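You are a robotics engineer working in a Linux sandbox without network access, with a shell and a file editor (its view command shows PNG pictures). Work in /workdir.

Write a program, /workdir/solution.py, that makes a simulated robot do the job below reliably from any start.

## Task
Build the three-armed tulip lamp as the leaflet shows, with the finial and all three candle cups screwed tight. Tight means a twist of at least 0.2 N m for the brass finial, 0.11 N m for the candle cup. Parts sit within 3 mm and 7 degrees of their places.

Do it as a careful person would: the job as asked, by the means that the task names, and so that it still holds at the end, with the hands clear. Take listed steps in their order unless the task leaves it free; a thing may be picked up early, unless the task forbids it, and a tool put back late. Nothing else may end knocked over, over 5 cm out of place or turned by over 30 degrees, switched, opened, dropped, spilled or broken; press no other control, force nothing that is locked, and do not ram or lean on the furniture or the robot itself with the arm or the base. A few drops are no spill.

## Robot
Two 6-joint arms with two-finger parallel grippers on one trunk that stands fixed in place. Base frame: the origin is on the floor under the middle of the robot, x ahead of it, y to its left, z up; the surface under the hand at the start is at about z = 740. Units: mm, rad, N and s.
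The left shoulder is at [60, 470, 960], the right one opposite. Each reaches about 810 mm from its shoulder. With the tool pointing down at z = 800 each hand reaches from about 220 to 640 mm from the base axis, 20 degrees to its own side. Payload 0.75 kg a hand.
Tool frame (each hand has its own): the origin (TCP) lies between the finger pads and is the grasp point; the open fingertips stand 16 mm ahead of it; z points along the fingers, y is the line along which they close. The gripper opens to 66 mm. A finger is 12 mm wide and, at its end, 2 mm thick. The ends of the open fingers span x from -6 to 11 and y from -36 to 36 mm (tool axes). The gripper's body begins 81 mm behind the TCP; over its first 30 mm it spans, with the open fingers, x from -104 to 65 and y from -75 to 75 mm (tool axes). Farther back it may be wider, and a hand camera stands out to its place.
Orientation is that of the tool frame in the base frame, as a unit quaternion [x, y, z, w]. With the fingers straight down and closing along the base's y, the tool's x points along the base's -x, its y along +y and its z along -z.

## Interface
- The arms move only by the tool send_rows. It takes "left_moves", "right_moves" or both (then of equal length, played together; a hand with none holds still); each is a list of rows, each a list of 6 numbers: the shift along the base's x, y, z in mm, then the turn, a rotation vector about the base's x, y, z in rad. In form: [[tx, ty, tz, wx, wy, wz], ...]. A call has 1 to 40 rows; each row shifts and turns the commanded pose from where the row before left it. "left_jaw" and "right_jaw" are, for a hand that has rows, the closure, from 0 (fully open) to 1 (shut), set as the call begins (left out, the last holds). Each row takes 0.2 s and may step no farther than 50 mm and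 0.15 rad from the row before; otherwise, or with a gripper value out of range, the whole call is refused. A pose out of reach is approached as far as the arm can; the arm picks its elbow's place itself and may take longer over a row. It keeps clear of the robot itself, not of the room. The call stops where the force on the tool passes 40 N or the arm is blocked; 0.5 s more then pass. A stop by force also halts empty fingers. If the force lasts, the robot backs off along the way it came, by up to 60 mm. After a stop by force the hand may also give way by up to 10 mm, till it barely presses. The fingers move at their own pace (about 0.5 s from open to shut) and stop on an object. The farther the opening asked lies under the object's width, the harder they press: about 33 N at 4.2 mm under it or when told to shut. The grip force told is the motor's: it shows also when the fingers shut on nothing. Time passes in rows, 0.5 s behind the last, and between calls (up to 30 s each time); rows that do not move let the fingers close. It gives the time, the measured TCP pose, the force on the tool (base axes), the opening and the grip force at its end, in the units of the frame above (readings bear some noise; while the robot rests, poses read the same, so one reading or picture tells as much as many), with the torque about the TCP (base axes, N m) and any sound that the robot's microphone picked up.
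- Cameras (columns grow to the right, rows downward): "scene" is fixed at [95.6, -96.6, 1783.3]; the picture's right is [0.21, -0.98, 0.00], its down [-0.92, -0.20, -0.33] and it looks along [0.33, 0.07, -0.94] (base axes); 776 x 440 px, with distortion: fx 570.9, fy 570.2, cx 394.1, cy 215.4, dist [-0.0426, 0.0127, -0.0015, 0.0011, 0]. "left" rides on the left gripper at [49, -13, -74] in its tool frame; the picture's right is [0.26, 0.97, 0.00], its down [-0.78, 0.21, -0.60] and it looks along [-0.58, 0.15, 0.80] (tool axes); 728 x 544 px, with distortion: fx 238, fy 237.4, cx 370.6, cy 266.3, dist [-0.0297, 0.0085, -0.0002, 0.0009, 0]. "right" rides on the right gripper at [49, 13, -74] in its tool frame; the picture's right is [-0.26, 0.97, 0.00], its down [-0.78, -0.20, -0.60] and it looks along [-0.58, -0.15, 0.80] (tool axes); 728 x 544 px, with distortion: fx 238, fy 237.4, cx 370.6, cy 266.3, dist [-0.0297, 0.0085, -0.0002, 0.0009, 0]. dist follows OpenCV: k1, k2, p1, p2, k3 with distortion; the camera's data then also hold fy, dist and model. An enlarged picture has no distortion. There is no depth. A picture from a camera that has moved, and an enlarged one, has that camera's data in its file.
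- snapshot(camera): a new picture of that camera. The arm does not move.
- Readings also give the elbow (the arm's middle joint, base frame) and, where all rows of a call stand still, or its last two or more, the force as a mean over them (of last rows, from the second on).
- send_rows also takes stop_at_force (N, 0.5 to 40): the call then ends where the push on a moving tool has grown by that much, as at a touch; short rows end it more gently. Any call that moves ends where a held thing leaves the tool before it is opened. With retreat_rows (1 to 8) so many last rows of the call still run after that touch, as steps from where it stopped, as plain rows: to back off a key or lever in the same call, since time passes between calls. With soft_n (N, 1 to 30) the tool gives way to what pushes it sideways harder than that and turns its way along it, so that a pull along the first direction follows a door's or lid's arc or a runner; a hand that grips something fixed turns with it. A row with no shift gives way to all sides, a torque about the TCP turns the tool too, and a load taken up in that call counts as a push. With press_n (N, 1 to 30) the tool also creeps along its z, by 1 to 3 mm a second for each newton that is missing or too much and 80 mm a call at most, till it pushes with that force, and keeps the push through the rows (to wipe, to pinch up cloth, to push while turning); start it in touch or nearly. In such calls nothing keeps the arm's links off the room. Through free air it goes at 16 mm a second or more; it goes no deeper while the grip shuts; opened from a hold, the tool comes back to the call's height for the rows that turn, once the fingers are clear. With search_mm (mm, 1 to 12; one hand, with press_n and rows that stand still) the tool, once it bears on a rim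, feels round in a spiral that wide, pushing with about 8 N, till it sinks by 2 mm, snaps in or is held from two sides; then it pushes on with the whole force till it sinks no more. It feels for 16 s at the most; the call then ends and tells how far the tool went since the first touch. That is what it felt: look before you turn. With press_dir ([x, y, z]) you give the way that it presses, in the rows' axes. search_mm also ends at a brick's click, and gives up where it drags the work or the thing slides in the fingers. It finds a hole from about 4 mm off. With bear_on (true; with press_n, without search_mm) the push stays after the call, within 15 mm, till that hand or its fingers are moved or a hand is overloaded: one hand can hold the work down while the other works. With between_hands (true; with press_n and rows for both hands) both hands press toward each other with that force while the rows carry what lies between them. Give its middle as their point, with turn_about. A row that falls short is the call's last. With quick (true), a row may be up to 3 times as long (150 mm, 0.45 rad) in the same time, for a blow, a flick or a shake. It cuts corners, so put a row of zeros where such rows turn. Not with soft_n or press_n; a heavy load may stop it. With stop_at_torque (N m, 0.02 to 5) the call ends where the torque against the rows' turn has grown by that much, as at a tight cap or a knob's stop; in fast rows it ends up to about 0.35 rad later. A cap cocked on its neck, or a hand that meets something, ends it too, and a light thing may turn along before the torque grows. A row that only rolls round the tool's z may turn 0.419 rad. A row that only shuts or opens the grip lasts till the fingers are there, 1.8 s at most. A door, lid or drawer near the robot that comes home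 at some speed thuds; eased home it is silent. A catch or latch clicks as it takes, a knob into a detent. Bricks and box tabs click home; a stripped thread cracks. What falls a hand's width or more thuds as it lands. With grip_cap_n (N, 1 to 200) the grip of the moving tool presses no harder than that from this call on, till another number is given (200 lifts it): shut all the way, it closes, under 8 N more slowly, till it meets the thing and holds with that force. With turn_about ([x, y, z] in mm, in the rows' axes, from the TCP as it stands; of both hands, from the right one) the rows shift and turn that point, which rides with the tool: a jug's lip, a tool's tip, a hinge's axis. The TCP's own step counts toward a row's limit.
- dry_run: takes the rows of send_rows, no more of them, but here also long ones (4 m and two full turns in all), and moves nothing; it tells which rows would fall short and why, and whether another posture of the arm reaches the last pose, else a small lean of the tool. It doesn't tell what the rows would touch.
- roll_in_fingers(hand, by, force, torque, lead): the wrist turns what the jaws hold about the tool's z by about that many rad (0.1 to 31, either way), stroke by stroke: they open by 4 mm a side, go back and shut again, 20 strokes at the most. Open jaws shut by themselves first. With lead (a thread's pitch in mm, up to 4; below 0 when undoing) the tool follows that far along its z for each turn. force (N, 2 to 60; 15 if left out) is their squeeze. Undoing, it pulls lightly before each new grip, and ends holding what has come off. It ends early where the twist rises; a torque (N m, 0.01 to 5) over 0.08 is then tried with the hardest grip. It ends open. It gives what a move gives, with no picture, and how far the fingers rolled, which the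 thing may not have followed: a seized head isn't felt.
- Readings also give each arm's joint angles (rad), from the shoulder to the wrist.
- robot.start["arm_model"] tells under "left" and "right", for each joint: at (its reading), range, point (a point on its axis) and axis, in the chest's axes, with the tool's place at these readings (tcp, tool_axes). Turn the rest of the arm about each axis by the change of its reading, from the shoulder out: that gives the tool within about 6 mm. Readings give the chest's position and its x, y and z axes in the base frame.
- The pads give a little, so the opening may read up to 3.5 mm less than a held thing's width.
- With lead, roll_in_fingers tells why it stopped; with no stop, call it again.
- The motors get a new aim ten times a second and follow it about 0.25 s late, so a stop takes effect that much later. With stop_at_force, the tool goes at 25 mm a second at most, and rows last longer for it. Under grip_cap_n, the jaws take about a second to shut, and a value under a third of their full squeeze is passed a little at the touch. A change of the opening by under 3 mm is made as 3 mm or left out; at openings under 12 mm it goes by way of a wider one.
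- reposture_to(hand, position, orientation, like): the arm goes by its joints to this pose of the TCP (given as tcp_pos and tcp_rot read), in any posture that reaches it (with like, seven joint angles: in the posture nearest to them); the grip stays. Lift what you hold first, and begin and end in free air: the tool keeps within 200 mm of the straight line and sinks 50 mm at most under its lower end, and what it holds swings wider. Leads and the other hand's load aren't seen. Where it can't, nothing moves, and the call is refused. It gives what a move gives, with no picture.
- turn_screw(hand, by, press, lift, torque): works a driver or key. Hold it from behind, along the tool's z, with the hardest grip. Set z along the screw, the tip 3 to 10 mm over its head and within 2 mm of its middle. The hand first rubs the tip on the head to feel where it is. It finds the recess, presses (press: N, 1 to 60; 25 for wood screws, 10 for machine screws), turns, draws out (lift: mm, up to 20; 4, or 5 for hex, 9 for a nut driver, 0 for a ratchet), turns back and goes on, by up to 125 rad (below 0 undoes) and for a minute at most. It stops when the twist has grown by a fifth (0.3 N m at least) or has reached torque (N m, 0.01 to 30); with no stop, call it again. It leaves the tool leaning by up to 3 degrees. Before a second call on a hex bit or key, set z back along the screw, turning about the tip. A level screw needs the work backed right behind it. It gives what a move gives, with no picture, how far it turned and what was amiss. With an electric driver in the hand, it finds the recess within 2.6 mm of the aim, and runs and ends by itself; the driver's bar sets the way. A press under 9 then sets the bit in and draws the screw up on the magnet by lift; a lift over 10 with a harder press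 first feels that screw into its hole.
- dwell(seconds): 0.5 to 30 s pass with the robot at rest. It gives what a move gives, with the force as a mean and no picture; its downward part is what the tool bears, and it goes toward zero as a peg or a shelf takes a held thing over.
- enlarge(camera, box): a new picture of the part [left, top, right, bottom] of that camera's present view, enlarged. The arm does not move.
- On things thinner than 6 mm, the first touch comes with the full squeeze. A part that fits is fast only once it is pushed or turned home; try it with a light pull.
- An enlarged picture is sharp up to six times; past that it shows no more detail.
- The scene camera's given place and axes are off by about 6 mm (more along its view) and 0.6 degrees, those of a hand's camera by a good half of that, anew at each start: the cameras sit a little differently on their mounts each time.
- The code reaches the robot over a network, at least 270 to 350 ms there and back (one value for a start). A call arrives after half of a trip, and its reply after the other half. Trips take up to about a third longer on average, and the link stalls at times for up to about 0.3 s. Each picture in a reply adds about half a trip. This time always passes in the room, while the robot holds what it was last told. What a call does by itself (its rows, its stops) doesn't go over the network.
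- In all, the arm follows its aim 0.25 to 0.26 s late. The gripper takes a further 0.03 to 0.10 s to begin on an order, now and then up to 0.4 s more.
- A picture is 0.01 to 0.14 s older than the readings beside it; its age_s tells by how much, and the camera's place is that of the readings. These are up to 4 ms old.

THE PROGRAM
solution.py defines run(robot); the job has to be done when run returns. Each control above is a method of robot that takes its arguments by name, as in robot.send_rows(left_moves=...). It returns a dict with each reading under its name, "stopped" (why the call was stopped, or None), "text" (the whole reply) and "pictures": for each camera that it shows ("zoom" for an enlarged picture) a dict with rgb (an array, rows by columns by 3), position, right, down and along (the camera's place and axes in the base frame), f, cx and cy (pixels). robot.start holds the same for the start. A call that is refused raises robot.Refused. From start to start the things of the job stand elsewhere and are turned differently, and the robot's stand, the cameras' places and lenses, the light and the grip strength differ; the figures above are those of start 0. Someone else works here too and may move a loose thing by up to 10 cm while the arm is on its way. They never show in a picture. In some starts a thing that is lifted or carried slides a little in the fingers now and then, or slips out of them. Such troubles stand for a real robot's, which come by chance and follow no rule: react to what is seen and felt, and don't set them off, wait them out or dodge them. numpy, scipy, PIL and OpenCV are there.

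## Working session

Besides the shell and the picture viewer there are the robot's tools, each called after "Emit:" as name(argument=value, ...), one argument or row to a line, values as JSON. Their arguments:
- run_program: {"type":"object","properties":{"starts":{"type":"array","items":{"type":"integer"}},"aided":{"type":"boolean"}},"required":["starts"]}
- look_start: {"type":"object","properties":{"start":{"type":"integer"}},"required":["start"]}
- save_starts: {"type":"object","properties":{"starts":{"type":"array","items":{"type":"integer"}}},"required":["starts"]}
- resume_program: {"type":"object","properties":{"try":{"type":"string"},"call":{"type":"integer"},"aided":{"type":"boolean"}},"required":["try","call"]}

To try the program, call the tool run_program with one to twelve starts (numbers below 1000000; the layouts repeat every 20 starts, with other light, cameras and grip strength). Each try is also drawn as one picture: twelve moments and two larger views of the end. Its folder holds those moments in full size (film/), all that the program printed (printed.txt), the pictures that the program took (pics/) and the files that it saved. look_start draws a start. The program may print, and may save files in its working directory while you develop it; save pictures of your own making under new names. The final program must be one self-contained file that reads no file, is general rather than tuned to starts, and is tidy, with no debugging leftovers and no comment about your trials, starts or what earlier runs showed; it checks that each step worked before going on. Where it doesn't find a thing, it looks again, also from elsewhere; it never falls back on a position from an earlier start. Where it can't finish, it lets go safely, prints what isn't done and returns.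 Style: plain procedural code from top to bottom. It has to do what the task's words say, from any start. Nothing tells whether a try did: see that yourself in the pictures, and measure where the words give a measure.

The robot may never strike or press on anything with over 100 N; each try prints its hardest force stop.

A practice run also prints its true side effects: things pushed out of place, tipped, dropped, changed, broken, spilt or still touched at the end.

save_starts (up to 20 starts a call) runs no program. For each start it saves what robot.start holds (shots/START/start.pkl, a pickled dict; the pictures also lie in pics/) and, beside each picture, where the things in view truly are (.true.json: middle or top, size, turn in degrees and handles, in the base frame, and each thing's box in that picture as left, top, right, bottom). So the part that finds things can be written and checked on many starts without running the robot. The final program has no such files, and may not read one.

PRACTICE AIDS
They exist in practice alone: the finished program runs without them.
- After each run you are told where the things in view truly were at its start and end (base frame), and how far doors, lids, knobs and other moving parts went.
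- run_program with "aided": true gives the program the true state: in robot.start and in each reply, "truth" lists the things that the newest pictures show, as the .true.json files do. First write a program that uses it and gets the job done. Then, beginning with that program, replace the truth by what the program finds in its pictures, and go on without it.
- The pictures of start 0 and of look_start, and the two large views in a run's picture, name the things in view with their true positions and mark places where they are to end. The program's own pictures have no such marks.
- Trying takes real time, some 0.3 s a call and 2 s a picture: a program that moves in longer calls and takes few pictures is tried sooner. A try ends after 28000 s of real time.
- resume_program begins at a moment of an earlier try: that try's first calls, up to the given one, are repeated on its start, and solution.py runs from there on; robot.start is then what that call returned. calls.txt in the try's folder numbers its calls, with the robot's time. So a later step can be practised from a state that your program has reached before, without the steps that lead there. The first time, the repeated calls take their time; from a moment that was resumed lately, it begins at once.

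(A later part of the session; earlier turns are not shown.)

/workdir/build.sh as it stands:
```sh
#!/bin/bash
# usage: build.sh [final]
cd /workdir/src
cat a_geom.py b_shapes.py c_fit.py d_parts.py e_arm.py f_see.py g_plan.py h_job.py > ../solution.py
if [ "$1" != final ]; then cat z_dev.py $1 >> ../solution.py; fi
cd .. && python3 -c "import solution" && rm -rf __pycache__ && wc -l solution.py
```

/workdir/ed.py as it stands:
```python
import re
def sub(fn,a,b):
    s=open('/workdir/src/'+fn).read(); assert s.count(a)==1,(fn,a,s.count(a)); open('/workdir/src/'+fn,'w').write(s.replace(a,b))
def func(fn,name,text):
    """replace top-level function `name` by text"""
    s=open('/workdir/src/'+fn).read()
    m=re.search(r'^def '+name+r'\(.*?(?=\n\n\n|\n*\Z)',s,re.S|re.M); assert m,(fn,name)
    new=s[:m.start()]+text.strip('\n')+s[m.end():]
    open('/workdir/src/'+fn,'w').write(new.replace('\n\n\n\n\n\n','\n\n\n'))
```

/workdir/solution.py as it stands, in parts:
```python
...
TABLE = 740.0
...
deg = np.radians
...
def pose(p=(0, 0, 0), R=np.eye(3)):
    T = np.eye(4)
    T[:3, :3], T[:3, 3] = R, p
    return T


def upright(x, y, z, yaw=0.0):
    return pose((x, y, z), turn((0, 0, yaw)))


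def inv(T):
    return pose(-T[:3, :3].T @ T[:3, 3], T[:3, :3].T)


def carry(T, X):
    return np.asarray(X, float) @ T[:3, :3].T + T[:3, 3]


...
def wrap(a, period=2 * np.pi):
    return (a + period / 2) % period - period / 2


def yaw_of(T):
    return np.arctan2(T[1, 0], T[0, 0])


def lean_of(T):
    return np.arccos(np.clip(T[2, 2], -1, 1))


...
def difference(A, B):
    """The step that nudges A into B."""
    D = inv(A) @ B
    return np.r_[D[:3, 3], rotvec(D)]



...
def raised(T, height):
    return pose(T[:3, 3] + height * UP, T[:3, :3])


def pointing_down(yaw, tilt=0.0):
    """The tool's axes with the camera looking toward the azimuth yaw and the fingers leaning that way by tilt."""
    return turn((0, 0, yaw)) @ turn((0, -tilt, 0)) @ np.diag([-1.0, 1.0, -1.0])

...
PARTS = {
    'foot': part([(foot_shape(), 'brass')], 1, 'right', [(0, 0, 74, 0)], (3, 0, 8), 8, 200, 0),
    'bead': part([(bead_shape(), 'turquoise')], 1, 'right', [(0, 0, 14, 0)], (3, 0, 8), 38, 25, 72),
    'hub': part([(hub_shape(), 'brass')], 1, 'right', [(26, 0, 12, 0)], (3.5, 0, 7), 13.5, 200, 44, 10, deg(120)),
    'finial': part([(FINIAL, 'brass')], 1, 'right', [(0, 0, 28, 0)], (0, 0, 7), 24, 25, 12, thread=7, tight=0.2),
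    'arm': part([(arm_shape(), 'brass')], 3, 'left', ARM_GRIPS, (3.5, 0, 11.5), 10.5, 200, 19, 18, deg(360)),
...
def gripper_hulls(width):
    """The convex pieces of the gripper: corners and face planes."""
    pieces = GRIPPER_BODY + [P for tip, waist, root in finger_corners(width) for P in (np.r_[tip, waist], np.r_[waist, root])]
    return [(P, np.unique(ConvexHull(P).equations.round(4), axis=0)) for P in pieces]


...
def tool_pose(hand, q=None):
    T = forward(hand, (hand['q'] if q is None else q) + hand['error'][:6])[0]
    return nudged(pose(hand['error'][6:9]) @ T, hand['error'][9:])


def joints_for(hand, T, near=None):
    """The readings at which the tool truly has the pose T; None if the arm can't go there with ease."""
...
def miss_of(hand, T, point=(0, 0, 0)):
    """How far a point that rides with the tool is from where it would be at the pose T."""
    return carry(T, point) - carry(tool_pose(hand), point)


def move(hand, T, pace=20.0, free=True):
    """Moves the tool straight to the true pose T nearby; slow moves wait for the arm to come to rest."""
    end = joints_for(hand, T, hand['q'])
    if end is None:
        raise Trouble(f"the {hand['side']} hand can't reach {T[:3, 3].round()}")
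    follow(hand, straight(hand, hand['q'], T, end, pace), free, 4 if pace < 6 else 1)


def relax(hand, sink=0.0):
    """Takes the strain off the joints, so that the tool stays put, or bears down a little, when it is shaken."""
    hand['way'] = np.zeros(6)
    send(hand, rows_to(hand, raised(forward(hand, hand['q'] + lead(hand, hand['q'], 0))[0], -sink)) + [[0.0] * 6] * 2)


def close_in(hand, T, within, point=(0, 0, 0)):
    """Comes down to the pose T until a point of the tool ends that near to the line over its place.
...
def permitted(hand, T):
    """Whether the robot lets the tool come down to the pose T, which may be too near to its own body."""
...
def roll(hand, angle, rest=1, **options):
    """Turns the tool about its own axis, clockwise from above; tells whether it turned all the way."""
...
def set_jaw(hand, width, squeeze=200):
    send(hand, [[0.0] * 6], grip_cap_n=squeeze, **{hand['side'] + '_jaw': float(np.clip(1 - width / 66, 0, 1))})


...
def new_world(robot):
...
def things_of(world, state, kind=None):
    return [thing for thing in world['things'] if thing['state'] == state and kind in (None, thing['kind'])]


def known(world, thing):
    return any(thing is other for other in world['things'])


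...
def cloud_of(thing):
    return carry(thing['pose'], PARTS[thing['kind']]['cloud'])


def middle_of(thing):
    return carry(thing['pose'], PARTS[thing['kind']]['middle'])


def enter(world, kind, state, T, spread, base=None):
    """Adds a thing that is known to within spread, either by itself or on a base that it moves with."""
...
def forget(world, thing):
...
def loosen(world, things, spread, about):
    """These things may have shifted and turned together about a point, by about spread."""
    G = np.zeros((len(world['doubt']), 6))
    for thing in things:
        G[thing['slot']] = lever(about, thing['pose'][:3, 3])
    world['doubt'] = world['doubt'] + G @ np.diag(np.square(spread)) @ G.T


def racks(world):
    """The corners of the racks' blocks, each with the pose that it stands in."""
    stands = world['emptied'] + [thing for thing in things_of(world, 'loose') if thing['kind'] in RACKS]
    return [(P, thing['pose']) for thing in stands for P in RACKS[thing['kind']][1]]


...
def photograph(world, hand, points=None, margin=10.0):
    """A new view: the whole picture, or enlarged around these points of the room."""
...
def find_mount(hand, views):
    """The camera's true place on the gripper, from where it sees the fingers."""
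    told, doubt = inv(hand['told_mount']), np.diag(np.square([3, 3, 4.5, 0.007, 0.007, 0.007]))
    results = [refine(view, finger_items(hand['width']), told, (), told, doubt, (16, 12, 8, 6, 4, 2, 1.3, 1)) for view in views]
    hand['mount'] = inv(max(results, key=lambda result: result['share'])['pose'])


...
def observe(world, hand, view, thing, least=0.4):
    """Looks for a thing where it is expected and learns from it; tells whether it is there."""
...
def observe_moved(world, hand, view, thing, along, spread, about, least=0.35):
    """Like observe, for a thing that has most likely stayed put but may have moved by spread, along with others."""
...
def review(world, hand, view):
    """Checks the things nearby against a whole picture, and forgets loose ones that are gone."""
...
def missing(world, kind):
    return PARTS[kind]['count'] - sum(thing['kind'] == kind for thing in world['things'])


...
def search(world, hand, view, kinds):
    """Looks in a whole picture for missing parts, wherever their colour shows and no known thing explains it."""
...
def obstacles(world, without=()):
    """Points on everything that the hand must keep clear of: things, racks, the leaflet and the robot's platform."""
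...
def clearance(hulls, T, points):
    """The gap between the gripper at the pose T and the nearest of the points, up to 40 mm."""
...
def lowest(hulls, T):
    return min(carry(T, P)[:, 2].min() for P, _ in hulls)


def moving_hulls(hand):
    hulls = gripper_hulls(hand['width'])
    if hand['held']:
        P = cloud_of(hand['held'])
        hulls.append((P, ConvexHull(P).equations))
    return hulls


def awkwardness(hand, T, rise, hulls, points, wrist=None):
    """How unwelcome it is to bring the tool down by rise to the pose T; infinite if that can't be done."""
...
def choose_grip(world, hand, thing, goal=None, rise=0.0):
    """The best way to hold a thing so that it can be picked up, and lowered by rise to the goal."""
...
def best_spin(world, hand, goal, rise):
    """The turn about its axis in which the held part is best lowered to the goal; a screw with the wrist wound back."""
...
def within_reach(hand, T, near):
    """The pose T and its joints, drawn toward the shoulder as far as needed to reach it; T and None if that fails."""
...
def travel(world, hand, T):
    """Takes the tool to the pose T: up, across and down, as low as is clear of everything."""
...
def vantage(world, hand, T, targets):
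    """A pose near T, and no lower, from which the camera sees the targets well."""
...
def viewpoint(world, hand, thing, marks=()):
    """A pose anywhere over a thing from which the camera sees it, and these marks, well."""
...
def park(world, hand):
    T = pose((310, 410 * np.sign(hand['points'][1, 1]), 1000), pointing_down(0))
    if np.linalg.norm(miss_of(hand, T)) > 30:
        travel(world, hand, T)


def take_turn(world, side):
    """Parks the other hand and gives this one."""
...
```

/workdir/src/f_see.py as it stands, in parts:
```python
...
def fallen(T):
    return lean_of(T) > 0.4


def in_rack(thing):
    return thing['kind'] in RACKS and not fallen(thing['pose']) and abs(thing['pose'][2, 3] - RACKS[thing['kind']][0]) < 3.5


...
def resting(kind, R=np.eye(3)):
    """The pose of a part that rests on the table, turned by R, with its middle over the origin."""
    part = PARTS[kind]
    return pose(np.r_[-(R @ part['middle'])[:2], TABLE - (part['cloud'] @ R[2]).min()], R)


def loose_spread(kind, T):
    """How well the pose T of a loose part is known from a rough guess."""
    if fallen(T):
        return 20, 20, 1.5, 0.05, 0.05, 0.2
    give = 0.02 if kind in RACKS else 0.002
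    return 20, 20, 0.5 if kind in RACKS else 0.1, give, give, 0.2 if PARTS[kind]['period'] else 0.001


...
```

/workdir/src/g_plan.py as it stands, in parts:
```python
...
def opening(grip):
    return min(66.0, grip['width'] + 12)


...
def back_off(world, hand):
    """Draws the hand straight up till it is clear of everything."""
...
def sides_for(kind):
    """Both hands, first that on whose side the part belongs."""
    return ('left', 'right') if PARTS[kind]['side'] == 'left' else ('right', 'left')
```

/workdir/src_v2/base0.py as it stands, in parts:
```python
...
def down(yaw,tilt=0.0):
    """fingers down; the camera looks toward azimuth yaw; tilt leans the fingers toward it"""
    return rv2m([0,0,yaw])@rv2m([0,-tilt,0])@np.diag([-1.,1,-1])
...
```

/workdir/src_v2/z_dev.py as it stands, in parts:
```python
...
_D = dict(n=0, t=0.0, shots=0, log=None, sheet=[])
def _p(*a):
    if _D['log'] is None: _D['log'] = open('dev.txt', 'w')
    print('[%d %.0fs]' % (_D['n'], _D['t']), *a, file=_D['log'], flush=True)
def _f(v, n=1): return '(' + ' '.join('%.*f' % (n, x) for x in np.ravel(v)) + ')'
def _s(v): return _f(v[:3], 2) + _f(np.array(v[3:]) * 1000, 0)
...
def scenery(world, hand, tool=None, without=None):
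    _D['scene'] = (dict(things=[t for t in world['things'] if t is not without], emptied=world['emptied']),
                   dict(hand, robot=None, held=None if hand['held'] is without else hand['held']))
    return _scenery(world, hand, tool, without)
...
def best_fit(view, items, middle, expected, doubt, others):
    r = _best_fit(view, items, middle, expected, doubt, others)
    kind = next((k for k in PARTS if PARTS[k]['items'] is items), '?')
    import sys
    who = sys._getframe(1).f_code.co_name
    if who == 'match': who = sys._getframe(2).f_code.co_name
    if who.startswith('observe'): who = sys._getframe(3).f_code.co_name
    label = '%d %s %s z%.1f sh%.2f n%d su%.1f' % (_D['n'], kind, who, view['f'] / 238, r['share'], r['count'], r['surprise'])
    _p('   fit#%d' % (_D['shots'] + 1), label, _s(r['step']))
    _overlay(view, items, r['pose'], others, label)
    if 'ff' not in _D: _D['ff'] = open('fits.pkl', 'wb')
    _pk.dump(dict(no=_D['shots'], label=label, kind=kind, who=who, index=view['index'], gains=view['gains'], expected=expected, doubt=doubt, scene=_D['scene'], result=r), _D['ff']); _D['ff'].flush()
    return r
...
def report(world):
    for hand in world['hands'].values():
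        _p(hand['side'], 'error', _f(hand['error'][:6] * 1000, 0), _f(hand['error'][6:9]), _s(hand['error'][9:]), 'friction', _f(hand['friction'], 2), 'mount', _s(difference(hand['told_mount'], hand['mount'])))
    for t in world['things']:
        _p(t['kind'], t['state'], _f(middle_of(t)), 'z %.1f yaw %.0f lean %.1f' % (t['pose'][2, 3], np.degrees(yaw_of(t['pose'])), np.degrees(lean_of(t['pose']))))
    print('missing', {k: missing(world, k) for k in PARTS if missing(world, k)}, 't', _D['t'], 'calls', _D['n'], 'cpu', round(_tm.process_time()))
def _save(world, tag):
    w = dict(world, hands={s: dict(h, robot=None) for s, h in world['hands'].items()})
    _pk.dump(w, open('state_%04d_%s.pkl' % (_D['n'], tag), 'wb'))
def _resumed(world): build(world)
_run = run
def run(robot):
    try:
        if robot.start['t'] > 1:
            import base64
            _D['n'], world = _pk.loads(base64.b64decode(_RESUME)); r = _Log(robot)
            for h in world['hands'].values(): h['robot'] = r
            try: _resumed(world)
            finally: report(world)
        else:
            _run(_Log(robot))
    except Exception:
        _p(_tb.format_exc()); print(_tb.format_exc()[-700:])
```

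```bash
cd /workdir && cat > src/h_job.py <<'E'


# ---------------------------------------------------------------- looking round

# Where the hands look from: x, y (mirrored for the left hand), z, azimuth and tilt in degrees.
LOOKOUTS = [(360, -200, 960, 50, 0), (300, -330, 960, 0, 0), (480, -260, 990, 0, -10), (480, -460, 990, -20, -10),
            (300, -400, 960, 110, -10), (330, -480, 960, -40, 0), (330, -100, 960, 60, -10), (470, -150, 990, 20, -10),
            (280, -230, 960, -60, 0), (560, -350, 990, 20, 0), (270, -170, 960, 110, -10)]


def go_to_lookout(world, hand, k):
    x, y, z, yaw, tilt = LOOKOUTS[k]
    mirror = -np.sign(hand['points'][1, 1])
    T = pose((x, mirror * y, z), pointing_down(deg(mirror * yaw), deg(tilt)))
    points, hulls = obstacles(world), moving_hulls(hand)
    while clearance(hulls, T, points) < 25:
        T = raised(T, 20)
    if np.linalg.norm(miss_of(hand, T)) > 15:
        travel(world, hand, within_reach(hand, T, None)[0])


def look_round(world, hand, kinds=tuple(PARTS)):
    """Checks the known things against a whole picture, and looks in it for the missing ones."""
    view = photograph(world, hand)
    review(world, hand, view)
    search(world, hand, view, kinds)


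def survey(world, side, kinds, least=0):
    """Looks from one place after the other until no part of these kinds is missing."""
    hand = take_turn(world, side)
    for k in range(len(LOOKOUTS)):
        if k >= least and not any(missing(world, kind) for kind in kinds):
            break
        try:
            go_to_lookout(world, hand, k)
        except Trouble:
            continue
        look_round(world, hand, kinds)


def find_all(world):
    """Looks for all missing parts, first with the hand on whose side they belong."""
    for choice, side in product((0, 1), world['hands']):
        kinds = [kind for kind in PARTS if missing(world, kind) and sides_for(kind)[choice] == side]
        if kinds:
            survey(world, side, kinds)


# ---------------------------------------------------------------- picking up and putting down

def clear_above(T, thing, gap):
    """The pose T, raised till the fingertips are that far over the top of a thing."""
    return raised(T, cloud_of(thing)[:, 2].max() - lowest(gripper_hulls(66), T) + gap)


def shut_on(hand, kind, grip, squeeze):
    relax(hand)
    set_jaw(hand, 0, squeeze)
    if not -3.5 - 0.06 * grip['width'] < hand['width'] - grip['width'] < 3:
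        raise Trouble(f'the fingers have not closed on the {kind}')
    hand['grip'] = grip


def gripping(hand):
    return hand['width'] > 0.7 * hand['grip']['width'] - 2


def check_grip(world, hand):
    """Finds how the held part lies in the fingers now; it may have slid."""
    held, pad = hand['held'], hand['grip']['pad']
    if not gripping(hand):
        raise Trouble(f"the {held['kind']} has slipped out of the fingers")
    loosen(world, [held], (0.1, 0.05, 0.2, 0.001, 0.003, 0.001), pad)
    for margin, spread, least in ((10, (2, 0.3, 4, 0.03, 0.1, 0.02), 0.3), (30, (5, 0.5, 8, 0.1, 0.3, 0.05), 0.4)):
        view = photograph(world, hand, carry(tool_pose(hand), cloud_of(held)), margin)
        if observe_moved(world, hand, view, held, [held], spread, pad, least):
            break


def reach_for(world, hand, thing, grip, goal=None, rise=0.0):
    """Takes a close look at a thing and shuts the fingers on it in that grip, or in another that suits its goal."""
    kind = thing['kind']
    set_jaw(hand, 66)
    travel(world, hand, vantage(world, hand, clear_above(thing['pose'] @ grip['pose'], thing, 22), [thing]))
    look_round(world, hand)
    if not known(world, thing) or not observe(world, hand, photograph(world, hand, cloud_of(thing)), thing, 0.3):
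        raise Trouble(f'the {kind} is no longer where it was')
    set_jaw(hand, opening(grip))
    T = thing['pose'] @ grip['pose']
    if np.isinf(awkwardness(hand, T, 40, moving_hulls(hand), obstacles(world, [thing]))) or not permitted(hand, T):
        grip = choose_grip(world, hand, thing, goal, rise)
        if grip is None:
            raise Trouble(f'the {kind} cannot be taken as planned')
        set_jaw(hand, opening(grip))
        T = thing['pose'] @ grip['pose']
    T = raised(T, max(TABLE + 1 - lowest(moving_hulls(hand), T), 0))
    travel(world, hand, clear_above(T, thing, 14))
    if opening(grip) < grip['width'] + 11.5:
        close_in(hand, clear_above(T, thing, 3), 1.5, grip['pad'])
    elif -miss_of(hand, T)[2] > 30:
        move(hand, raised(T, 22), 8)
    close_in(hand, T, 1.0, grip['pad'])
    shut_on(hand, kind, grip, PARTS[kind]['squeeze'])


def pick_up(world, hand, thing, grip, goal, rise):
    """Grips a loose thing, which counts as held from now on."""
    reach_for(world, hand, thing, grip, goal, rise)
    grip, in_hand = hand['grip'], inv(tool_pose(hand)) @ thing['pose']
    in_hand[1, 3] -= carry(in_hand @ grip['pose'], grip['pad'])[1]
    if in_rack(thing):
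        thing['state'] = 'rack'
    else:
        forget(world, thing)
    hand['held'] = enter(world, thing['kind'], 'held', in_hand, np.zeros(6))
    loosen(world, [hand['held']], (0.5, 0.25, 0.6, 0.006, 0.008, 0.015), grip['pad'])
    check_grip(world, hand)


def lift(world, hand):
    """Draws the held part up off the table or out of its rack."""
    T = tool_pose(hand)
    for height in (10, 20, 32):
        move(hand, raised(T, height), 6, free=False)
        if -miss_of(hand, T)[2] < height - 16:
            move(hand, T, 6, free=False)
            raise Trouble(f"the {hand['held']['kind']} is stuck")
    check_grip(world, hand)


def lower(hand, T, entry, end, push):
    """Lowers the tool in short steps over the pose T till it is down to end or held up. The soft arm presses with
    a few newtons before it counts as held up, and harder, by push, once it is well below the entry."""
    height = -miss_of(hand, T)[2]
    while True:
        height -= 5.5
        move(hand, raised(T, height), 4, free=False)
        reached = -miss_of(hand, T)[2]
        if reached > height + (push if end + 1 < reached < entry - 5 else 4) or reached < end - 4:
            return reached


def draw_off(hand, thing):
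    """Opens the fingers and draws them off a part."""
    set_jaw(hand, opening(hand['grip']))
    move(hand, within_reach(hand, clear_above(tool_pose(hand), thing, 14), hand['q'])[0], 10)
    set_jaw(hand, 66)


def part_with(world, hand, state, T, spread, base=None):
    """The held part counts from now on as standing at the pose T."""
    held, hand['held'] = hand['held'], None
    forget(world, held)
    return enter(world, held['kind'], state, T, spread, base)


def leave_standing(world, hand, goal):
    """Lets go of the held part, which rests at about the goal, and looks where it is."""
    kind = hand['held']['kind']
    relax(hand)
    T = pose(np.r_[(tool_pose(hand) @ hand['held']['pose'])[:2, 3], goal[2, 3]], goal[:3, :3])
    for rack in things_of(world, 'rack'):
        if np.linalg.norm(rack['pose'][:3, 3] - T[:3, 3]) < 10:
            forget(world, rack)
    thing = part_with(world, hand, 'loose', T, (2.5, 2.5, *loose_spread(kind, T)[2:]))
    draw_off(hand, thing)
    travel(world, hand, vantage(world, hand, raised(tool_pose(hand), 15), [thing]))
    if not observe(world, hand, photograph(world, hand, cloud_of(thing)), thing):
        forget(world, thing)
        raise Trouble(f'the {kind} has not stayed where it was put')
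    return thing


def in_the_way(world, kind, xy, margin=0.0):
    """Whether a loose part would be hit there by the foot on its way, or be out of reach under the lamp's arms."""
    site = np.array(world['site'][:2])
    way = [at for foot in things_of(world, 'loose', 'foot') for at in np.linspace(foot['pose'][:2, 3], site, 20)]
    return np.linalg.norm(np.array(way + [site]) - xy, axis=1).min() < PARTS['foot']['radius'] + PARTS[kind]['radius'] + 10 + margin or \
        kind in ('pan', 'cup', 'candle', 'shade') and np.linalg.norm(xy - site) < 155 + margin


def free_spots(world, hand, kind, near):
    """A few places on the table with room all round, in easy reach of this hand and of that which is to fit the part.
    Their x axis points away from this hand's shoulder."""
    points, shoulder, fitter = obstacles(world)[:, :2], hand['points'][1, :2], world['hands'][PARTS[kind]['side']]['points'][1, :2]
    options = []
    for xy in map(np.array, product(np.arange(250, 540, 15), np.arange(*world['span'], 15))):
        reach = np.linalg.norm(xy - shoulder)
        if reach > 260 and not in_the_way(world, kind, xy, 20):
            room = np.linalg.norm(points - xy, axis=1).min() - PARTS[kind]['radius']
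            strain = 0.3 * max(reach - 460, 0) + 0.3 * max(np.linalg.norm(xy - fitter) - 520, 0) + 0.03 * np.linalg.norm(xy - near[:2])
            options += [(min(room, 90) - strain, *xy, np.arctan2(*(xy - shoulder)[::-1]))] * bool(room > 30)
    spots = []
    for _, x, y, bearing in sorted(options, reverse=True):
        if len(spots) < 3 and all(np.linalg.norm(spot[:2, 3] - (x, y)) > 70 for spot in spots):
            spots.append(upright(x, y, 0, bearing))
    return spots


def resting_places(world, hand, kind, near):
    """The poses in which a part may be put down, the most upright first; for an arm first those in its rack."""
    places = [rack['pose'] for rack in things_of(world, 'rack', 'arm') if kind == 'arm' and not rack.get('missed')]
    spots = free_spots(world, hand, kind, near)
    return places + [spot @ resting(kind, R) for R in [np.eye(3)] + PARTS[kind]['falls'] for spot in spots]


def put_down(world, hand, places):
    """Lowers the held part to the first of these places that it can be brought to, and lets go of it."""
    held = hand['held']
    spin, goal = next(((spin, goal) for goal in places if (spin := best_spin(world, hand, goal, 45)) is not None), (None, None))
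    if goal is None:
        raise Trouble(f"there is no place to put the {held['kind']} down")
    travel(world, hand, raised(goal @ spin @ inv(held['pose']), 42))
    check_grip(world, hand)
    T = goal @ spin @ inv(held['pose'])
    close_in(hand, raised(T, 22), 1.0, hand['grip']['pad'])
    if lower(hand, T, 19, 0, 4) > 10:
        for rack in things_of(world, 'rack', held['kind']):
            rack['missed'] = rack.get('missed') or np.linalg.norm(rack['pose'][:3, 3] - goal[:3, 3]) < 10
        raise Trouble(f"the {held['kind']} does not come to rest")
    return leave_standing(world, hand, goal @ spin)


def rearrange(world, thing):
    """Moves a loose part to a free place within reach, with either hand, and rights it as far as one move can."""
    kind = thing['kind']
    options = [(side, goal) for side in sides_for(kind) for goal in resting_places(world, world['hands'][side], kind, middle_of(thing))
               if lean_of(goal) < lean_of(thing['pose']) + 0.2]
    for side, goal in sorted(options, key=lambda option: (round(lean_of(option[1]), 1), option[1][2, 3] < TABLE + 30)):
        if np.linalg.norm(middle_of(thing) - world['hands'][side]['points'][1]) > 830:
            continue
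        hand = take_turn(world, side)
        grip = choose_grip(world, hand, thing, goal, 50)
        if grip:
            pick_up(world, hand, thing, grip, goal, 50)
            lift(world, hand)
            return put_down(world, hand, [goal] + resting_places(world, hand, kind, goal[:3, 3]))
    raise Trouble(f'there is no way to take the {kind}')


# ---------------------------------------------------------------- building

# In the leaflet's order: the part that carries a part, its seat there, the parts that show where that is, and its play.
SEATS = {'bead': ('foot', (0, 0, 60), ('foot',), (0.4, 0.4, 0.2, 0.002, 0.002, 0.001)),
         'hub': ('foot', (0, 0, 88), ('foot', 'bead'), (0.4, 0.4, 0.2, 0.003, 0.003, 0.04)),
         'finial': ('foot', (0, 0, 120), ('hub', 'foot'), (0.2, 0.2, 0.4, 0.002, 0.002, 0.001)),
         'arm': ('hub', (24, 0, 20), ('hub',), (0.5, 0.5, 0.3, 0.015, 0.015, 0.025)),
         'pan': ('arm', (71, 0, 21), ('arm',), (0.4, 0.4, 0.3, 0.004, 0.004, 0.001)),
         'cup': ('arm', (71, 0, 24), ('pan', 'arm'), (0.2, 0.2, 0.4, 0.003, 0.003, 0.001)),
         'candle': ('cup', (0, 0, 16), ('cup', 'pan'), (0.5, 0.5, 1.0, 0.02, 0.02, 0.001)),
         'shade': ('cup', (0, 0, 16), ('cup', 'pan', 'candle'), (0.8, 0.8, 0.5, 0.01, 0.01, 0.001))}


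def built(world, kind, branch=0):
    """The part of this kind on that branch of the lamp, or on its stem; None if there is none yet."""
    return next((thing for thing in things_of(world, 'built', kind) if PARTS[kind]['count'] == 1 or thing['branch'] == branch), None)


def seat_of(world, kind, branch):
    base, at = SEATS[kind][:2]
    return built(world, base, branch)['pose'] @ upright(0, 0, 0, branch * deg(120) if kind == 'arm' else 0) @ pose(at)


def seated(world, kind, branch, T):
    """The pose in its seat that a part takes from the pose T nearby."""
    seat, period = seat_of(world, kind, branch), PARTS[kind]['period'] or 0.001
    return seat @ upright(0, 0, 0, period * np.rint(yaw_of(inv(seat) @ T) / period))


def marks_of(world, kind, branch):
    return [built(world, mark, branch) for mark in SEATS[kind][2]]


def with_riders(world, thing):
    """A part of the lamp and, if it is an arm, all that it carries."""
    riders = [built(world, kind, thing['branch']) for kind in ('pan', 'cup', 'candle', 'shade') if thing['kind'] == 'arm']
    return [thing] + [rider for rider in riders if rider]


def off_seat(world, kind, branch, T):
    """How far the pose T is beside and above a seat."""
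    x, y, z = (inv(seat_of(world, kind, branch)) @ T)[:3, 3]
    return np.hypot(x, y), z


def open_places(world):
    """The places of the lamp that are not finished, in the leaflet's order."""
    return [(kind, branch) for kind in PARTS for branch in range(PARTS[kind]['count'])
            if not (built(world, kind, branch) or {}).get('sound')]


def look_at_lamp(world, hand, marks, fresh=None, least=0.3):
    """Takes a close look at these parts of the lamp, which may have been nudged as a whole, and at a fresh part,
    which may not sit where it should. Tells whether any of the marks is seen, and whether the fresh part is."""
    points = np.vstack([cloud_of(thing) for thing in marks + [fresh] * bool(fresh)])
    view = photograph(world, hand, points[points[:, 2] > min(points[:, 2].max() - 75, marks[0]['pose'][2, 3] + 60)])
    seen, axis = False, built(world, 'foot')['pose'][:3, 3]
    for thing in marks:
        if seen:
            observe(world, hand, view, thing)
        else:
            seen = observe_moved(world, hand, view, thing, things_of(world, 'built'), (2.5, 2.5, 0, 0, 0, 0.04), axis)
    if fresh is None:
        return seen, False
    return seen, observe_moved(world, hand, view, fresh, with_riders(world, fresh), (0.7, 0.7, 4, 0.05, 0.05, 0.02), fresh['pose'][:3, 3], least)


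def inspect(world, hand, thing, least=0.3):
    """Looks at a part of the lamp and notes whether it sits in its place; tells whether it is seen at all."""
    kind, branch = thing['kind'], thing['branch']
    marks = marks_of(world, kind, branch)
    for near in [True] * bool(np.linalg.norm(middle_of(thing) - tool_pose(hand)[:3, 3]) < 100) + [False]:
        travel(world, hand, vantage(world, hand, raised(tool_pose(hand), 5), [thing]) if near else viewpoint(world, hand, thing, marks[:1]))
        if look_at_lamp(world, hand, marks, thing, least)[1]:
            beside, above = off_seat(world, kind, branch, thing['pose'])
            thing['sound'] = beside < 2.5 and above < 2 and thing.get('tight', not PARTS[kind]['thread'])
            return True
    return False


def find_lamp(world, hand):
    """Finds the lamp again after it may have been pushed or turned, and checks that its arms are still home."""
    foot, hub, arms, lamp = built(world, 'foot'), built(world, 'hub'), things_of(world, 'built', 'arm'), things_of(world, 'built')
    travel(world, hand, viewpoint(world, hand, hub or foot))
    view = photograph(world, hand)
    for shift in (12, 45):
        if observe_moved(world, hand, view, foot, lamp, (shift, shift, 0, 0, 0, 0.05), foot['pose'][:3, 3]):
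            break
    if hub:
        observe_moved(world, hand, view, hub, lamp, (0, 0, 0, 0, 0, 0.2 if arms else 0.45), foot['pose'][:3, 3])
    for arm in arms:
        inspect(world, hand, arm)


def press_in(world, hand, branch, T):
    """Lowers the held part toward its seat, at which the tool has the pose T; tells whether it can be left there."""
    kind, part = hand['held']['kind'], PARTS[hand['held']['kind']]
    lower(hand, T, part['entry'], part['thread'], part['push'])
    check_grip(world, hand)
    beside, above = off_seat(world, kind, branch, tool_pose(hand) @ hand['held']['pose'])
    return beside < 5 and -6 < above < (0.6 * part['entry'] + 0.4 * part['thread'] if part['push'] > 5 or part['thread'] else 2.5)


def insert(world, hand, branch):
    """Brings the held part into its seat (a screw: onto the start of its thread, with the wrist wound back)."""
    held = hand['held']
    kind, part = held['kind'], PARTS[held['kind']]
    entry, marks = part['entry'], marks_of(world, kind, branch)
    spin = best_spin(world, hand, seat_of(world, kind, branch), entry + 24, -2.4 if part['thread'] else None)
    if spin is None:
        raise Trouble(f'the {kind} is held so that it cannot be put in its place')
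    for _ in range(5):
        travel(world, hand, vantage(world, hand, raised(seat_of(world, kind, branch) @ spin @ inv(held['pose']), entry + 22), marks))
        check_grip(world, hand)
        if not look_at_lamp(world, hand, marks)[0]:
            raise Trouble(f'the place for the {kind} is not seen')
        T = seat_of(world, kind, branch) @ spin @ inv(held['pose'])
        travel(world, hand, within_reach(hand, raised(T, entry + 24), None)[0])
        close_in(hand, raised(T, entry + 2.5), 0.8, carry(held['pose'], (0, 0, part['cloud'][:, 2].min())))
        if press_in(world, hand, branch, T):
            return
        move(hand, raised(T, entry + 12), 8, free=False)
    raise Trouble(f'the {kind} does not go into its place')


def leave_on_lamp(world, hand, branch):
    """Stops pressing; the held part now belongs to the lamp."""
    kind, at = hand['held']['kind'], tool_pose(hand) @ hand['held']['pose']
    above = off_seat(world, kind, branch, at)[1]
    T = raised(seated(world, kind, branch, at), PARTS[kind]['thread'] or above * (above > 2.5))
    relax(hand)
    thing = part_with(world, hand, 'built', T, SEATS[kind][3], built(world, SEATS[kind][0], branch))
    thing['branch'] = branch
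    loosen(world, things_of(world, 'built'), (0.5, 0.5, 0, 0, 0, 0.008), built(world, 'foot')['pose'][:3, 3])
    return thing


def screw_grip(hand, thing, wrist):
    """The pose in which the tool holds a screw from straight above, with the wrist's last joint at that angle."""
    T = thing['pose'] @ PARTS[thing['kind']]['grips'][0]['pose']
    T = T @ upright(0, 0, 0, yaw_of(inv(T) @ tool_pose(hand)) - hand['q'][5])
    q = joints_for(hand, T, hand['q'] * (1, 1, 1, 1, 1, 0))
    return T @ upright(0, 0, 0, wrist - (0 if q is None else q[5]))


def take_again(world, hand, thing, wrist, squeeze):
    """Opens the fingers, winds the wrist back to that angle and grips the screw anew."""
    kind, grip = thing['kind'], PARTS[thing['kind']]['grips'][0]
    off = difference(screw_grip(hand, thing, hand['q'][5]), tool_pose(hand))
    set_jaw(hand, opening(grip))
    if np.linalg.norm(off[:3]) < 15 and np.linalg.norm(off[3:5]) < 0.08:
        move(hand, raised(tool_pose(hand), 8), 8, free=False)
        roll(hand, wrist - hand['q'][5], 2)
    else:
        back_off(world, hand)
        travel(world, hand, clear_above(screw_grip(hand, thing, wrist), thing, 10))
    if not any(look_at_lamp(world, hand, marks_of(world, kind, thing['branch']), thing)):
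        raise Trouble(f'the {kind} is not where it was')
    T = screw_grip(hand, thing, hand['q'][5])
    close_in(hand, T, 1.8)
    shut_on(hand, kind, grip, squeeze)
    return T


def tighten(hand, T, needed):
    """Turns the gripped screw in small steps while bearing down on it, so that the lamp stays put;
    tells whether it took well more than the needed twist, beyond the wrist's own friction."""
    move(hand, raised(T, -10), 5, free=False)
    felt, wanted = [0.0, 0.0], needed + 0.085
    while len(felt) < 32 and np.mean(felt[-2:]) < wanted:
        roll(hand, 0.03 if felt[-1] < wanted else 0.005, 2)
        felt.append(hand['twist'] - 0.035)
    roll(hand, -felt[-1] / 10)
    relax(hand, 2)
    return np.mean(felt[-2:]) >= wanted or np.mean(sorted(felt)[-4:]) > needed + 0.045


def stroke(world, hand, thing, slowly):
    """Turns a screw with a light grip; tells whether it ran freely all the way."""
    span = 1.9 if slowly else 2.7
    take_again(world, hand, thing, -span, 15 if slowly else 12)
    relax(hand, 4)
    start = hand['q'][5]
    ran = roll(hand, min(span - start, 2 * span), pace=0.1 if slowly else 0.4, stop_at_torque=0.07)
    thing['pose'] = raised(thing['pose'], -(hand['q'][5] - start) / (2 * np.pi))
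    loosen(world, [thing], (0, 0, 0.3, 0, 0, 0), thing['pose'][:3, 3])
    return ran


def screw(world, hand, thing):
    """Runs a part down its thread, stroke by stroke and the last ones slowly, and tightens it."""
    kind = thing['kind']

    def height():
        return off_seat(world, kind, thing['branch'], thing['pose'])[1]
    for _ in range(18):
        if not stroke(world, hand, thing, height() < 1.5) or height() < -1.2:
            T = take_again(world, hand, thing, -1.0, 200)
            if height() < 2.5 and tighten(hand, T, PARTS[kind]['tight']):
                thing['tight'] = True
                return
    raise Trouble(f'the {kind} does not get tight')


def press_home(world, hand, thing):
    """Grips a part that has stuck above its seat and pushes it down."""
    kind, grip = thing['kind'], choose_grip(world, hand, thing)
    if grip is None:
        raise Trouble(f'the {kind} cannot be reached to press it home')
    reach_for(world, hand, thing, grip)
    seat = seated(world, kind, thing['branch'], thing['pose'])
    lower(hand, seat @ hand['grip']['pose'], np.inf, 0, PARTS[kind]['push'])
    relax(hand)
    shift, stack = seat @ inv(thing['pose']), with_riders(world, thing)
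    for other in stack:
        other['pose'] = shift @ other['pose']
    loosen(world, stack, SEATS[kind][3], seat[:3, 3])
    draw_off(hand, thing)


def fetch(world, kind, seat):
    """Lifts a loose part of this kind for its seat, after moving it to a better place if need be; gives the hand.
    It takes first one that has not been tried yet, stands upright, is clear of the robot and near the seat."""
    loose, rise = things_of(world, 'loose', kind), PARTS[kind]['entry'] + 30
    if not loose:
        raise Trouble(f'no {kind} is found')
    thing = min(loose, key=lambda thing: (thing.get('tries', 0), fallen(thing['pose']), middle_of(thing)[0] < 240,
                                          np.linalg.norm(middle_of(thing) - seat[:3, 3])))
    thing['tries'] = thing.get('tries', 0) + 1
    for _ in range(4):
        for side in sides_for(kind) if kind == 'arm' or not fallen(thing['pose']) else ():
            hand = take_turn(world, side)
            grip = choose_grip(world, hand, thing, seat, rise)
            if grip:
                pick_up(world, hand, thing, grip, seat, rise)
                lift(world, hand)
                return hand
        thing = rearrange(world, thing)
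    raise Trouble(f'the {kind} cannot be brought to the lamp')


def mount(world, kind, branch):
    """Fits a part to the lamp, going on from wherever an earlier attempt has left it."""
    part, thing = PARTS[kind], built(world, kind, branch)
    hand = next((hand for hand in world['hands'].values() if hand['held']), None)
    fresh = thing is None
    if fresh:
        hand = take_turn(world, hand['side']) if hand else fetch(world, kind, seat_of(world, kind, branch))
        insert(world, hand, branch)
        thing = leave_on_lamp(world, hand, branch)
        if not part['thread'] or hand['side'] != part['side']:
            draw_off(hand, thing)
    if part['thread'] or not fresh:
        hand = take_turn(world, part['side'])
    for attempt in range(3):
        if part['thread'] and (attempt or not thing.get('tight')):
            screw(world, hand, thing)
            draw_off(hand, thing)
        elif attempt:
            press_home(world, hand, thing)
        if not inspect(world, hand, thing):
            if len(with_riders(world, thing)) == 1 and not thing.get('tight'):
                forget(world, thing)
            raise Trouble(f'the {kind} is not seen in its place')
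        if thing['sound']:
            look_round(world, hand)
            if kind == 'cup':
                inspect(world, hand, built(world, 'arm', branch))
            elif kind == 'finial' or not open_places(world):
                find_lamp(world, hand)
            return
    raise Trouble(f'the {kind} does not sit in its place')


def choose_site(world):
    """Where the lamp is to stand, and the direction of its first arm, so that both hands reach all its studs."""
    fixed = np.vstack([cloud_of(thing) for thing in things_of(world, 'loose', 'arm')] + [carry(T, P) for P, T in racks(world)])
    left, right = (world['hands'][side]['points'][1, :2] for side in ('left', 'right'))
    options = []
    for x, y, yaw in product((265, 280, 295), np.arange(-140, 20, 5), deg(np.arange(15, 100, 5))):
        around = yaw + deg([0, 120, 240])
        studs = (x, y) + 95 * np.c_[np.cos(around), np.sin(around)]
        far_left, far_right = (np.linalg.norm(studs - shoulder, axis=1).max() for shoulder in (left, right))
        cramped = np.linalg.norm(fixed[:, :2] - (x, y), axis=1).min() < PARTS['foot']['radius'] + 16
        options.append((cramped, far_left + 5 * max(far_right - 550, 0), (x, y, yaw)))
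    return min(options)[2]


def take_stock(world):
    """Calibrates the hands' cameras, finds all parts and chooses the lamp's site."""
    for side in ('left', 'right'):
        hand, views = take_turn(world, side), []
        for k in (1, 0):
            go_to_lookout(world, hand, k)
            views.append(photograph(world, hand))
        find_mount(hand, views)
        survey(world, side, [kind for kind in PARTS if PARTS[kind]['side'] == side], 5)
    find_all(world)
    if missing(world, 'foot') or not racks(world):
        raise Trouble('the foot or the racks are not found')
    across = [middle_of(thing)[1] for thing in world['things']]
    world['span'], world['site'] = (min(across), max(across) + 10), choose_site(world)


def place_foot(world):
    """Clears the site and slides the heavy foot there, taking some of its weight."""
    if missing(world, 'foot'):
        raise Trouble('the foot is not found')
    for thing in things_of(world, 'loose'):
        if thing['kind'] != 'foot' and known(world, thing) and not in_rack(thing) and in_the_way(world, thing['kind'], middle_of(thing)[:2]):
            rearrange(world, thing)
    hand, (x, y, yaw) = take_turn(world, 'right'), world['site']
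    foot, goal = next(iter(things_of(world, 'loose', 'foot')), None), upright(x, y, TABLE, yaw)
    grip = foot and choose_grip(world, hand, foot, goal, 80)
    if not grip:
        raise Trouble('there is no way to take the foot')
    pick_up(world, hand, foot, grip, goal, 80)
    spin = best_spin(world, hand, goal, 60)
    if spin is None:
        raise Trouble('the foot is held so that it cannot be put in its place')
    slide_to(hand, goal @ spin @ inv(hand['held']['pose']))
    check_grip(world, hand)
    leave_standing(world, hand, goal).update(state='built', branch=0, sound=True)


def slide_to(hand, T):
    """Slides what the tool grips over the table, taking some of its weight."""
    move(hand, raised(tool_pose(hand), 7), 4, free=False)
    move(hand, raised(T, 7), 8, free=False)
    move(hand, T, 4, free=False)


def astray(world):
    """The shift and the clockwise turn that would bring the lamp back to its site, if it is too far off for the hands."""
    hub = built(world, 'hub')['pose']
    shift, spun = world['site'][:2] - hub[:2, 3], wrap(yaw_of(hub) - world['site'][2], deg(120))
    if np.linalg.norm(shift) > 20 or abs(spun) > 0.2:
        return shift, spun if abs(spun) < 0.1 else spun % deg(120)
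    return None


def shift_lamp(world, shift, angle):
    """Slides and turns the lamp by its tight finial, the way that tightens it."""
    hand, finial, axis = take_turn(world, 'right'), built(world, 'finial'), built(world, 'foot')['pose'][:3, 3]
    world['shifts'] += 1
    change = upright(*(axis + np.r_[shift, 0]), -angle) @ pose(-axis)
    slide_to(hand, change @ take_again(world, hand, finial, -angle / 2, 200))
    relax(hand)
    for thing in things_of(world, 'built'):
        thing['pose'] = change @ thing['pose']
    draw_off(hand, finial)
    find_lamp(world, hand)


def next_step(world):
    """Does the next step; of three like ones, that farthest from the hand, so that the others are not in its way."""
    kind = open_places(world)[0][0]
    if world['site'] is None:
        take_stock(world)
    elif kind == 'foot':
        place_foot(world)
    elif PARTS[kind]['count'] == 3 and world['shifts'] < 3 and astray(world) and not things_of(world, 'held'):
        shift_lamp(world, *astray(world))
    else:
        shoulder = world['hands'][PARTS[kind]['side']]['points'][1]
        branches = [branch for other, branch in open_places(world) if other == kind]
        mount(world, kind, max(branches, key=lambda k: np.linalg.norm(seat_of(world, kind, k)[:3, 3] - shoulder)))


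# ---------------------------------------------------------------- when something has gone wrong

def free_hand(world, hand, keep_arm=False):
    """Gets a hand clear of everything and has it put down what it still holds."""
    held = hand['held']
    if held:
        set_jaw(hand, 0, PARTS[held['kind']]['squeeze'])
        if not gripping(hand):
            forget(world, held)
            hand['held'] = None
        elif held['kind'] == 'foot':
            leave_standing(world, hand, resting('foot'))
    if not hand['held'] and hand['width'] < 63:
        relax(hand)
        set_jaw(hand, min(hand['width'] + 12, 66))
    back_off(world, hand)
    if not hand['held']:
        set_jaw(hand, 66)
    elif not (keep_arm and held['kind'] == 'arm'):
        kind, at = held['kind'], tool_pose(hand) @ held['pose']
        as_held = [spot @ resting(kind, at[:3, :3]) for spot in free_spots(world, hand, kind, at[:3, 3])]
        put_down(world, hand, resting_places(world, hand, kind, at[:3, 3]) + as_held)


def find_in_place(world, hand):
    """Looks whether the missing part that is next to be fitted has dropped into a seat."""
    kind = open_places(world)[0][0]
    for branch in range(PARTS[kind]['count']):
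        if kind in SEATS and missing(world, kind) and not built(world, kind, branch):
            T = raised(seat_of(world, kind, branch), PARTS[kind]['thread'])
            thing = enter(world, kind, 'built', T, SEATS[kind][3], built(world, SEATS[kind][0], branch))
            thing['branch'] = branch
            if not inspect(world, hand, thing, 0.45):
                forget(world, thing)


def recover(world, failures):
    """Frees the hands after a step that went wrong, and finds out where things are now."""
    hand = world['hands'][world['turn']]
    free_hand(world, hand, keep_arm=failures == 1)
    look_round(world, hand)
    if built(world, 'foot'):
        find_lamp(world, hand)
    if not hand['held']:
        find_all(world)
        if open_places(world):
            find_in_place(world, take_turn(world, sides_for(open_places(world)[0][0])[0]))


def withdraw(world):
    """Leaves the hands empty and clear of everything."""
    for hand in world['hands'].values():
        for _ in range(3):
            try:
                free_hand(world, hand)
                park(world, hand)
                break
            except (Trouble, hand['robot'].Refused) as trouble:
                print(trouble)


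def build(world):
    """Does one step after the other; after a step that went wrong it finds out how things stand and goes on."""
    failures, steps = 0, 0
    while open_places(world) and failures < 7 and steps < 70:
        steps += 1
        try:
            if failures:
                recover(world, failures)
            if open_places(world):
                next_step(world)
            failures = 0
        except (Trouble, world['hands']['left']['robot'].Refused) as trouble:
            print(f'{trouble}; looking again')
            failures += 1


def run(robot):
    world = new_world(robot)
    build(world)
    withdraw(world)
    left = [kind for kind, _ in open_places(world)]
    print('Not done: ' + ', '.join(left) if left else 'The lamp is built.')
E
python3 - <<'E'
from ed import *
sub('z_dev.py',"dict(things=[t for t in world['things'] if t is not without], emptied=world['emptied'])","dict(things=[t for t in world['things'] if t is not without])")
sub('z_dev.py','''def _resumed(world): build(world)
''','''def _wrap(name, after=None, before=None):
    fn = globals()[name]
    def w(*a, **k):
        b = before(*a, **k) if before else None
        r = fn(*a, **k)
        if after: after(r, b, *a, **k)
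        return r
    globals()[name] = w
class Trouble(Exception):
    def __init__(s, text): super().__init__(text); _p('TROUBLE', text)
_wrap('lower', lambda r, b, *a: _D.update(reached=r))
_wrap('press_in', lambda r, b, world, hand, branch, T: _p('REACHED', hand['held']['kind'], branch, '%.1f' % _D['reached'], r, _s(difference(seat_of(world, hand['held']['kind'], branch), tool_pose(hand) @ hand['held']['pose']))))
_wrap('roll', lambda r, b, hand, *a, **k: _D.setdefault('felt', []).append(hand['twist'] - 0.035) or _D.update(rolled=hand['q'][5] - b), lambda hand, *a, **k: hand['q'][5])
_wrap('tighten', lambda r, b, hand, *a: _p('TIGHTEN', r, _f(_D['felt'][:-1], 2), 'turned %.3f' % (hand['q'][5] - b)), lambda hand, *a: _D.update(felt=[]) or hand['q'][5])
_wrap('stroke', lambda r, b, world, hand, thing, slowly: _p('STROKE', thing['kind'], r, '%.2f' % _D['rolled'], 'twist %.2f' % hand['twist'], _f(off_seat(world, thing['kind'], thing['branch'], thing['pose']))))
_wrap('inspect', lambda r, b, world, hand, thing, *a: _p('BUILT', thing['kind'], thing['branch'], r, thing.get('sound'), _s(difference(seat_of(world, thing['kind'], thing['branch']), thing['pose']))))
_wrap('leave_on_lamp', lambda r, b, world, hand, branch: _save(world, 'in_%s%d' % (r['kind'], branch)))
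_wrap('mount', lambda r, b, world, kind, branch: _save(world, 'done_%s%d' % (kind, branch)))
_wrap('lift', lambda r, b, world, hand: _save(world, 'lifted_%s' % hand['held']['kind']))
_wrap('place_foot', lambda r, b, world: _save(world, 'done_foot'))
_wrap('take_stock', lambda r, b, world: (_save(world, 'survey'), report(world), _p('SITE', _f(world['site'], 2))))
_wrap('recover', None, lambda world, n: _save(world, 'recover%d' % n))
_wrap('withdraw', lambda r, b, world: report(world))
_wrap('choose_grip', lambda r, b, world, hand, thing, *a: _p('GRIP', hand['side'], thing['kind'], _f(middle_of(thing), 0), 'lean %.0f' % np.degrees(lean_of(thing['pose'])), r and ('cost %.1f tool lean %.0f' % (r['cost'], 180 - np.degrees(lean_of(thing['pose'] @ r['pose'])))), 'cpu %.1f' % (_tm.process_time() - b)), lambda *a: _tm.process_time())
_wrap('shift_lamp', None, lambda world, shift, angle: _p('SHIFT', _f(shift), '%.0f' % np.degrees(angle)))
_wrap('put_down', lambda r, b, *a: _p('PUT', r['kind'], _f(middle_of(r), 0), 'lean %.0f' % np.degrees(lean_of(r['pose']))))
_wrap('confirm', lambda r, n, world, *a: [_p('FOUND', t['kind'], _f(middle_of(t), 0), 'lean %.0f' % np.degrees(lean_of(t['pose']))) for t in world['things'][n:] if world['site']], lambda world, *a: len(world['things']))
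def _resumed(world): build(world); withdraw(world)
''')
sub('z_dev.py',"""    if who.startswith('observe'): who = sys._getframe(3).f_code.co_name
""","""    if who.startswith('observe'): who = sys._getframe(3).f_code.co_name
""")
sub('z_dev.py',"""            try: _resumed(world)
            finally: report(world)
""","""            _resumed(world)
""")
E
./build.sh && python3 -m pyflakes solution.py 2>/dev/null | head; grep -n "opening_for\|standing_spread\|emptied\|holding(" solution.py
```

```text
2157 solution.py
```

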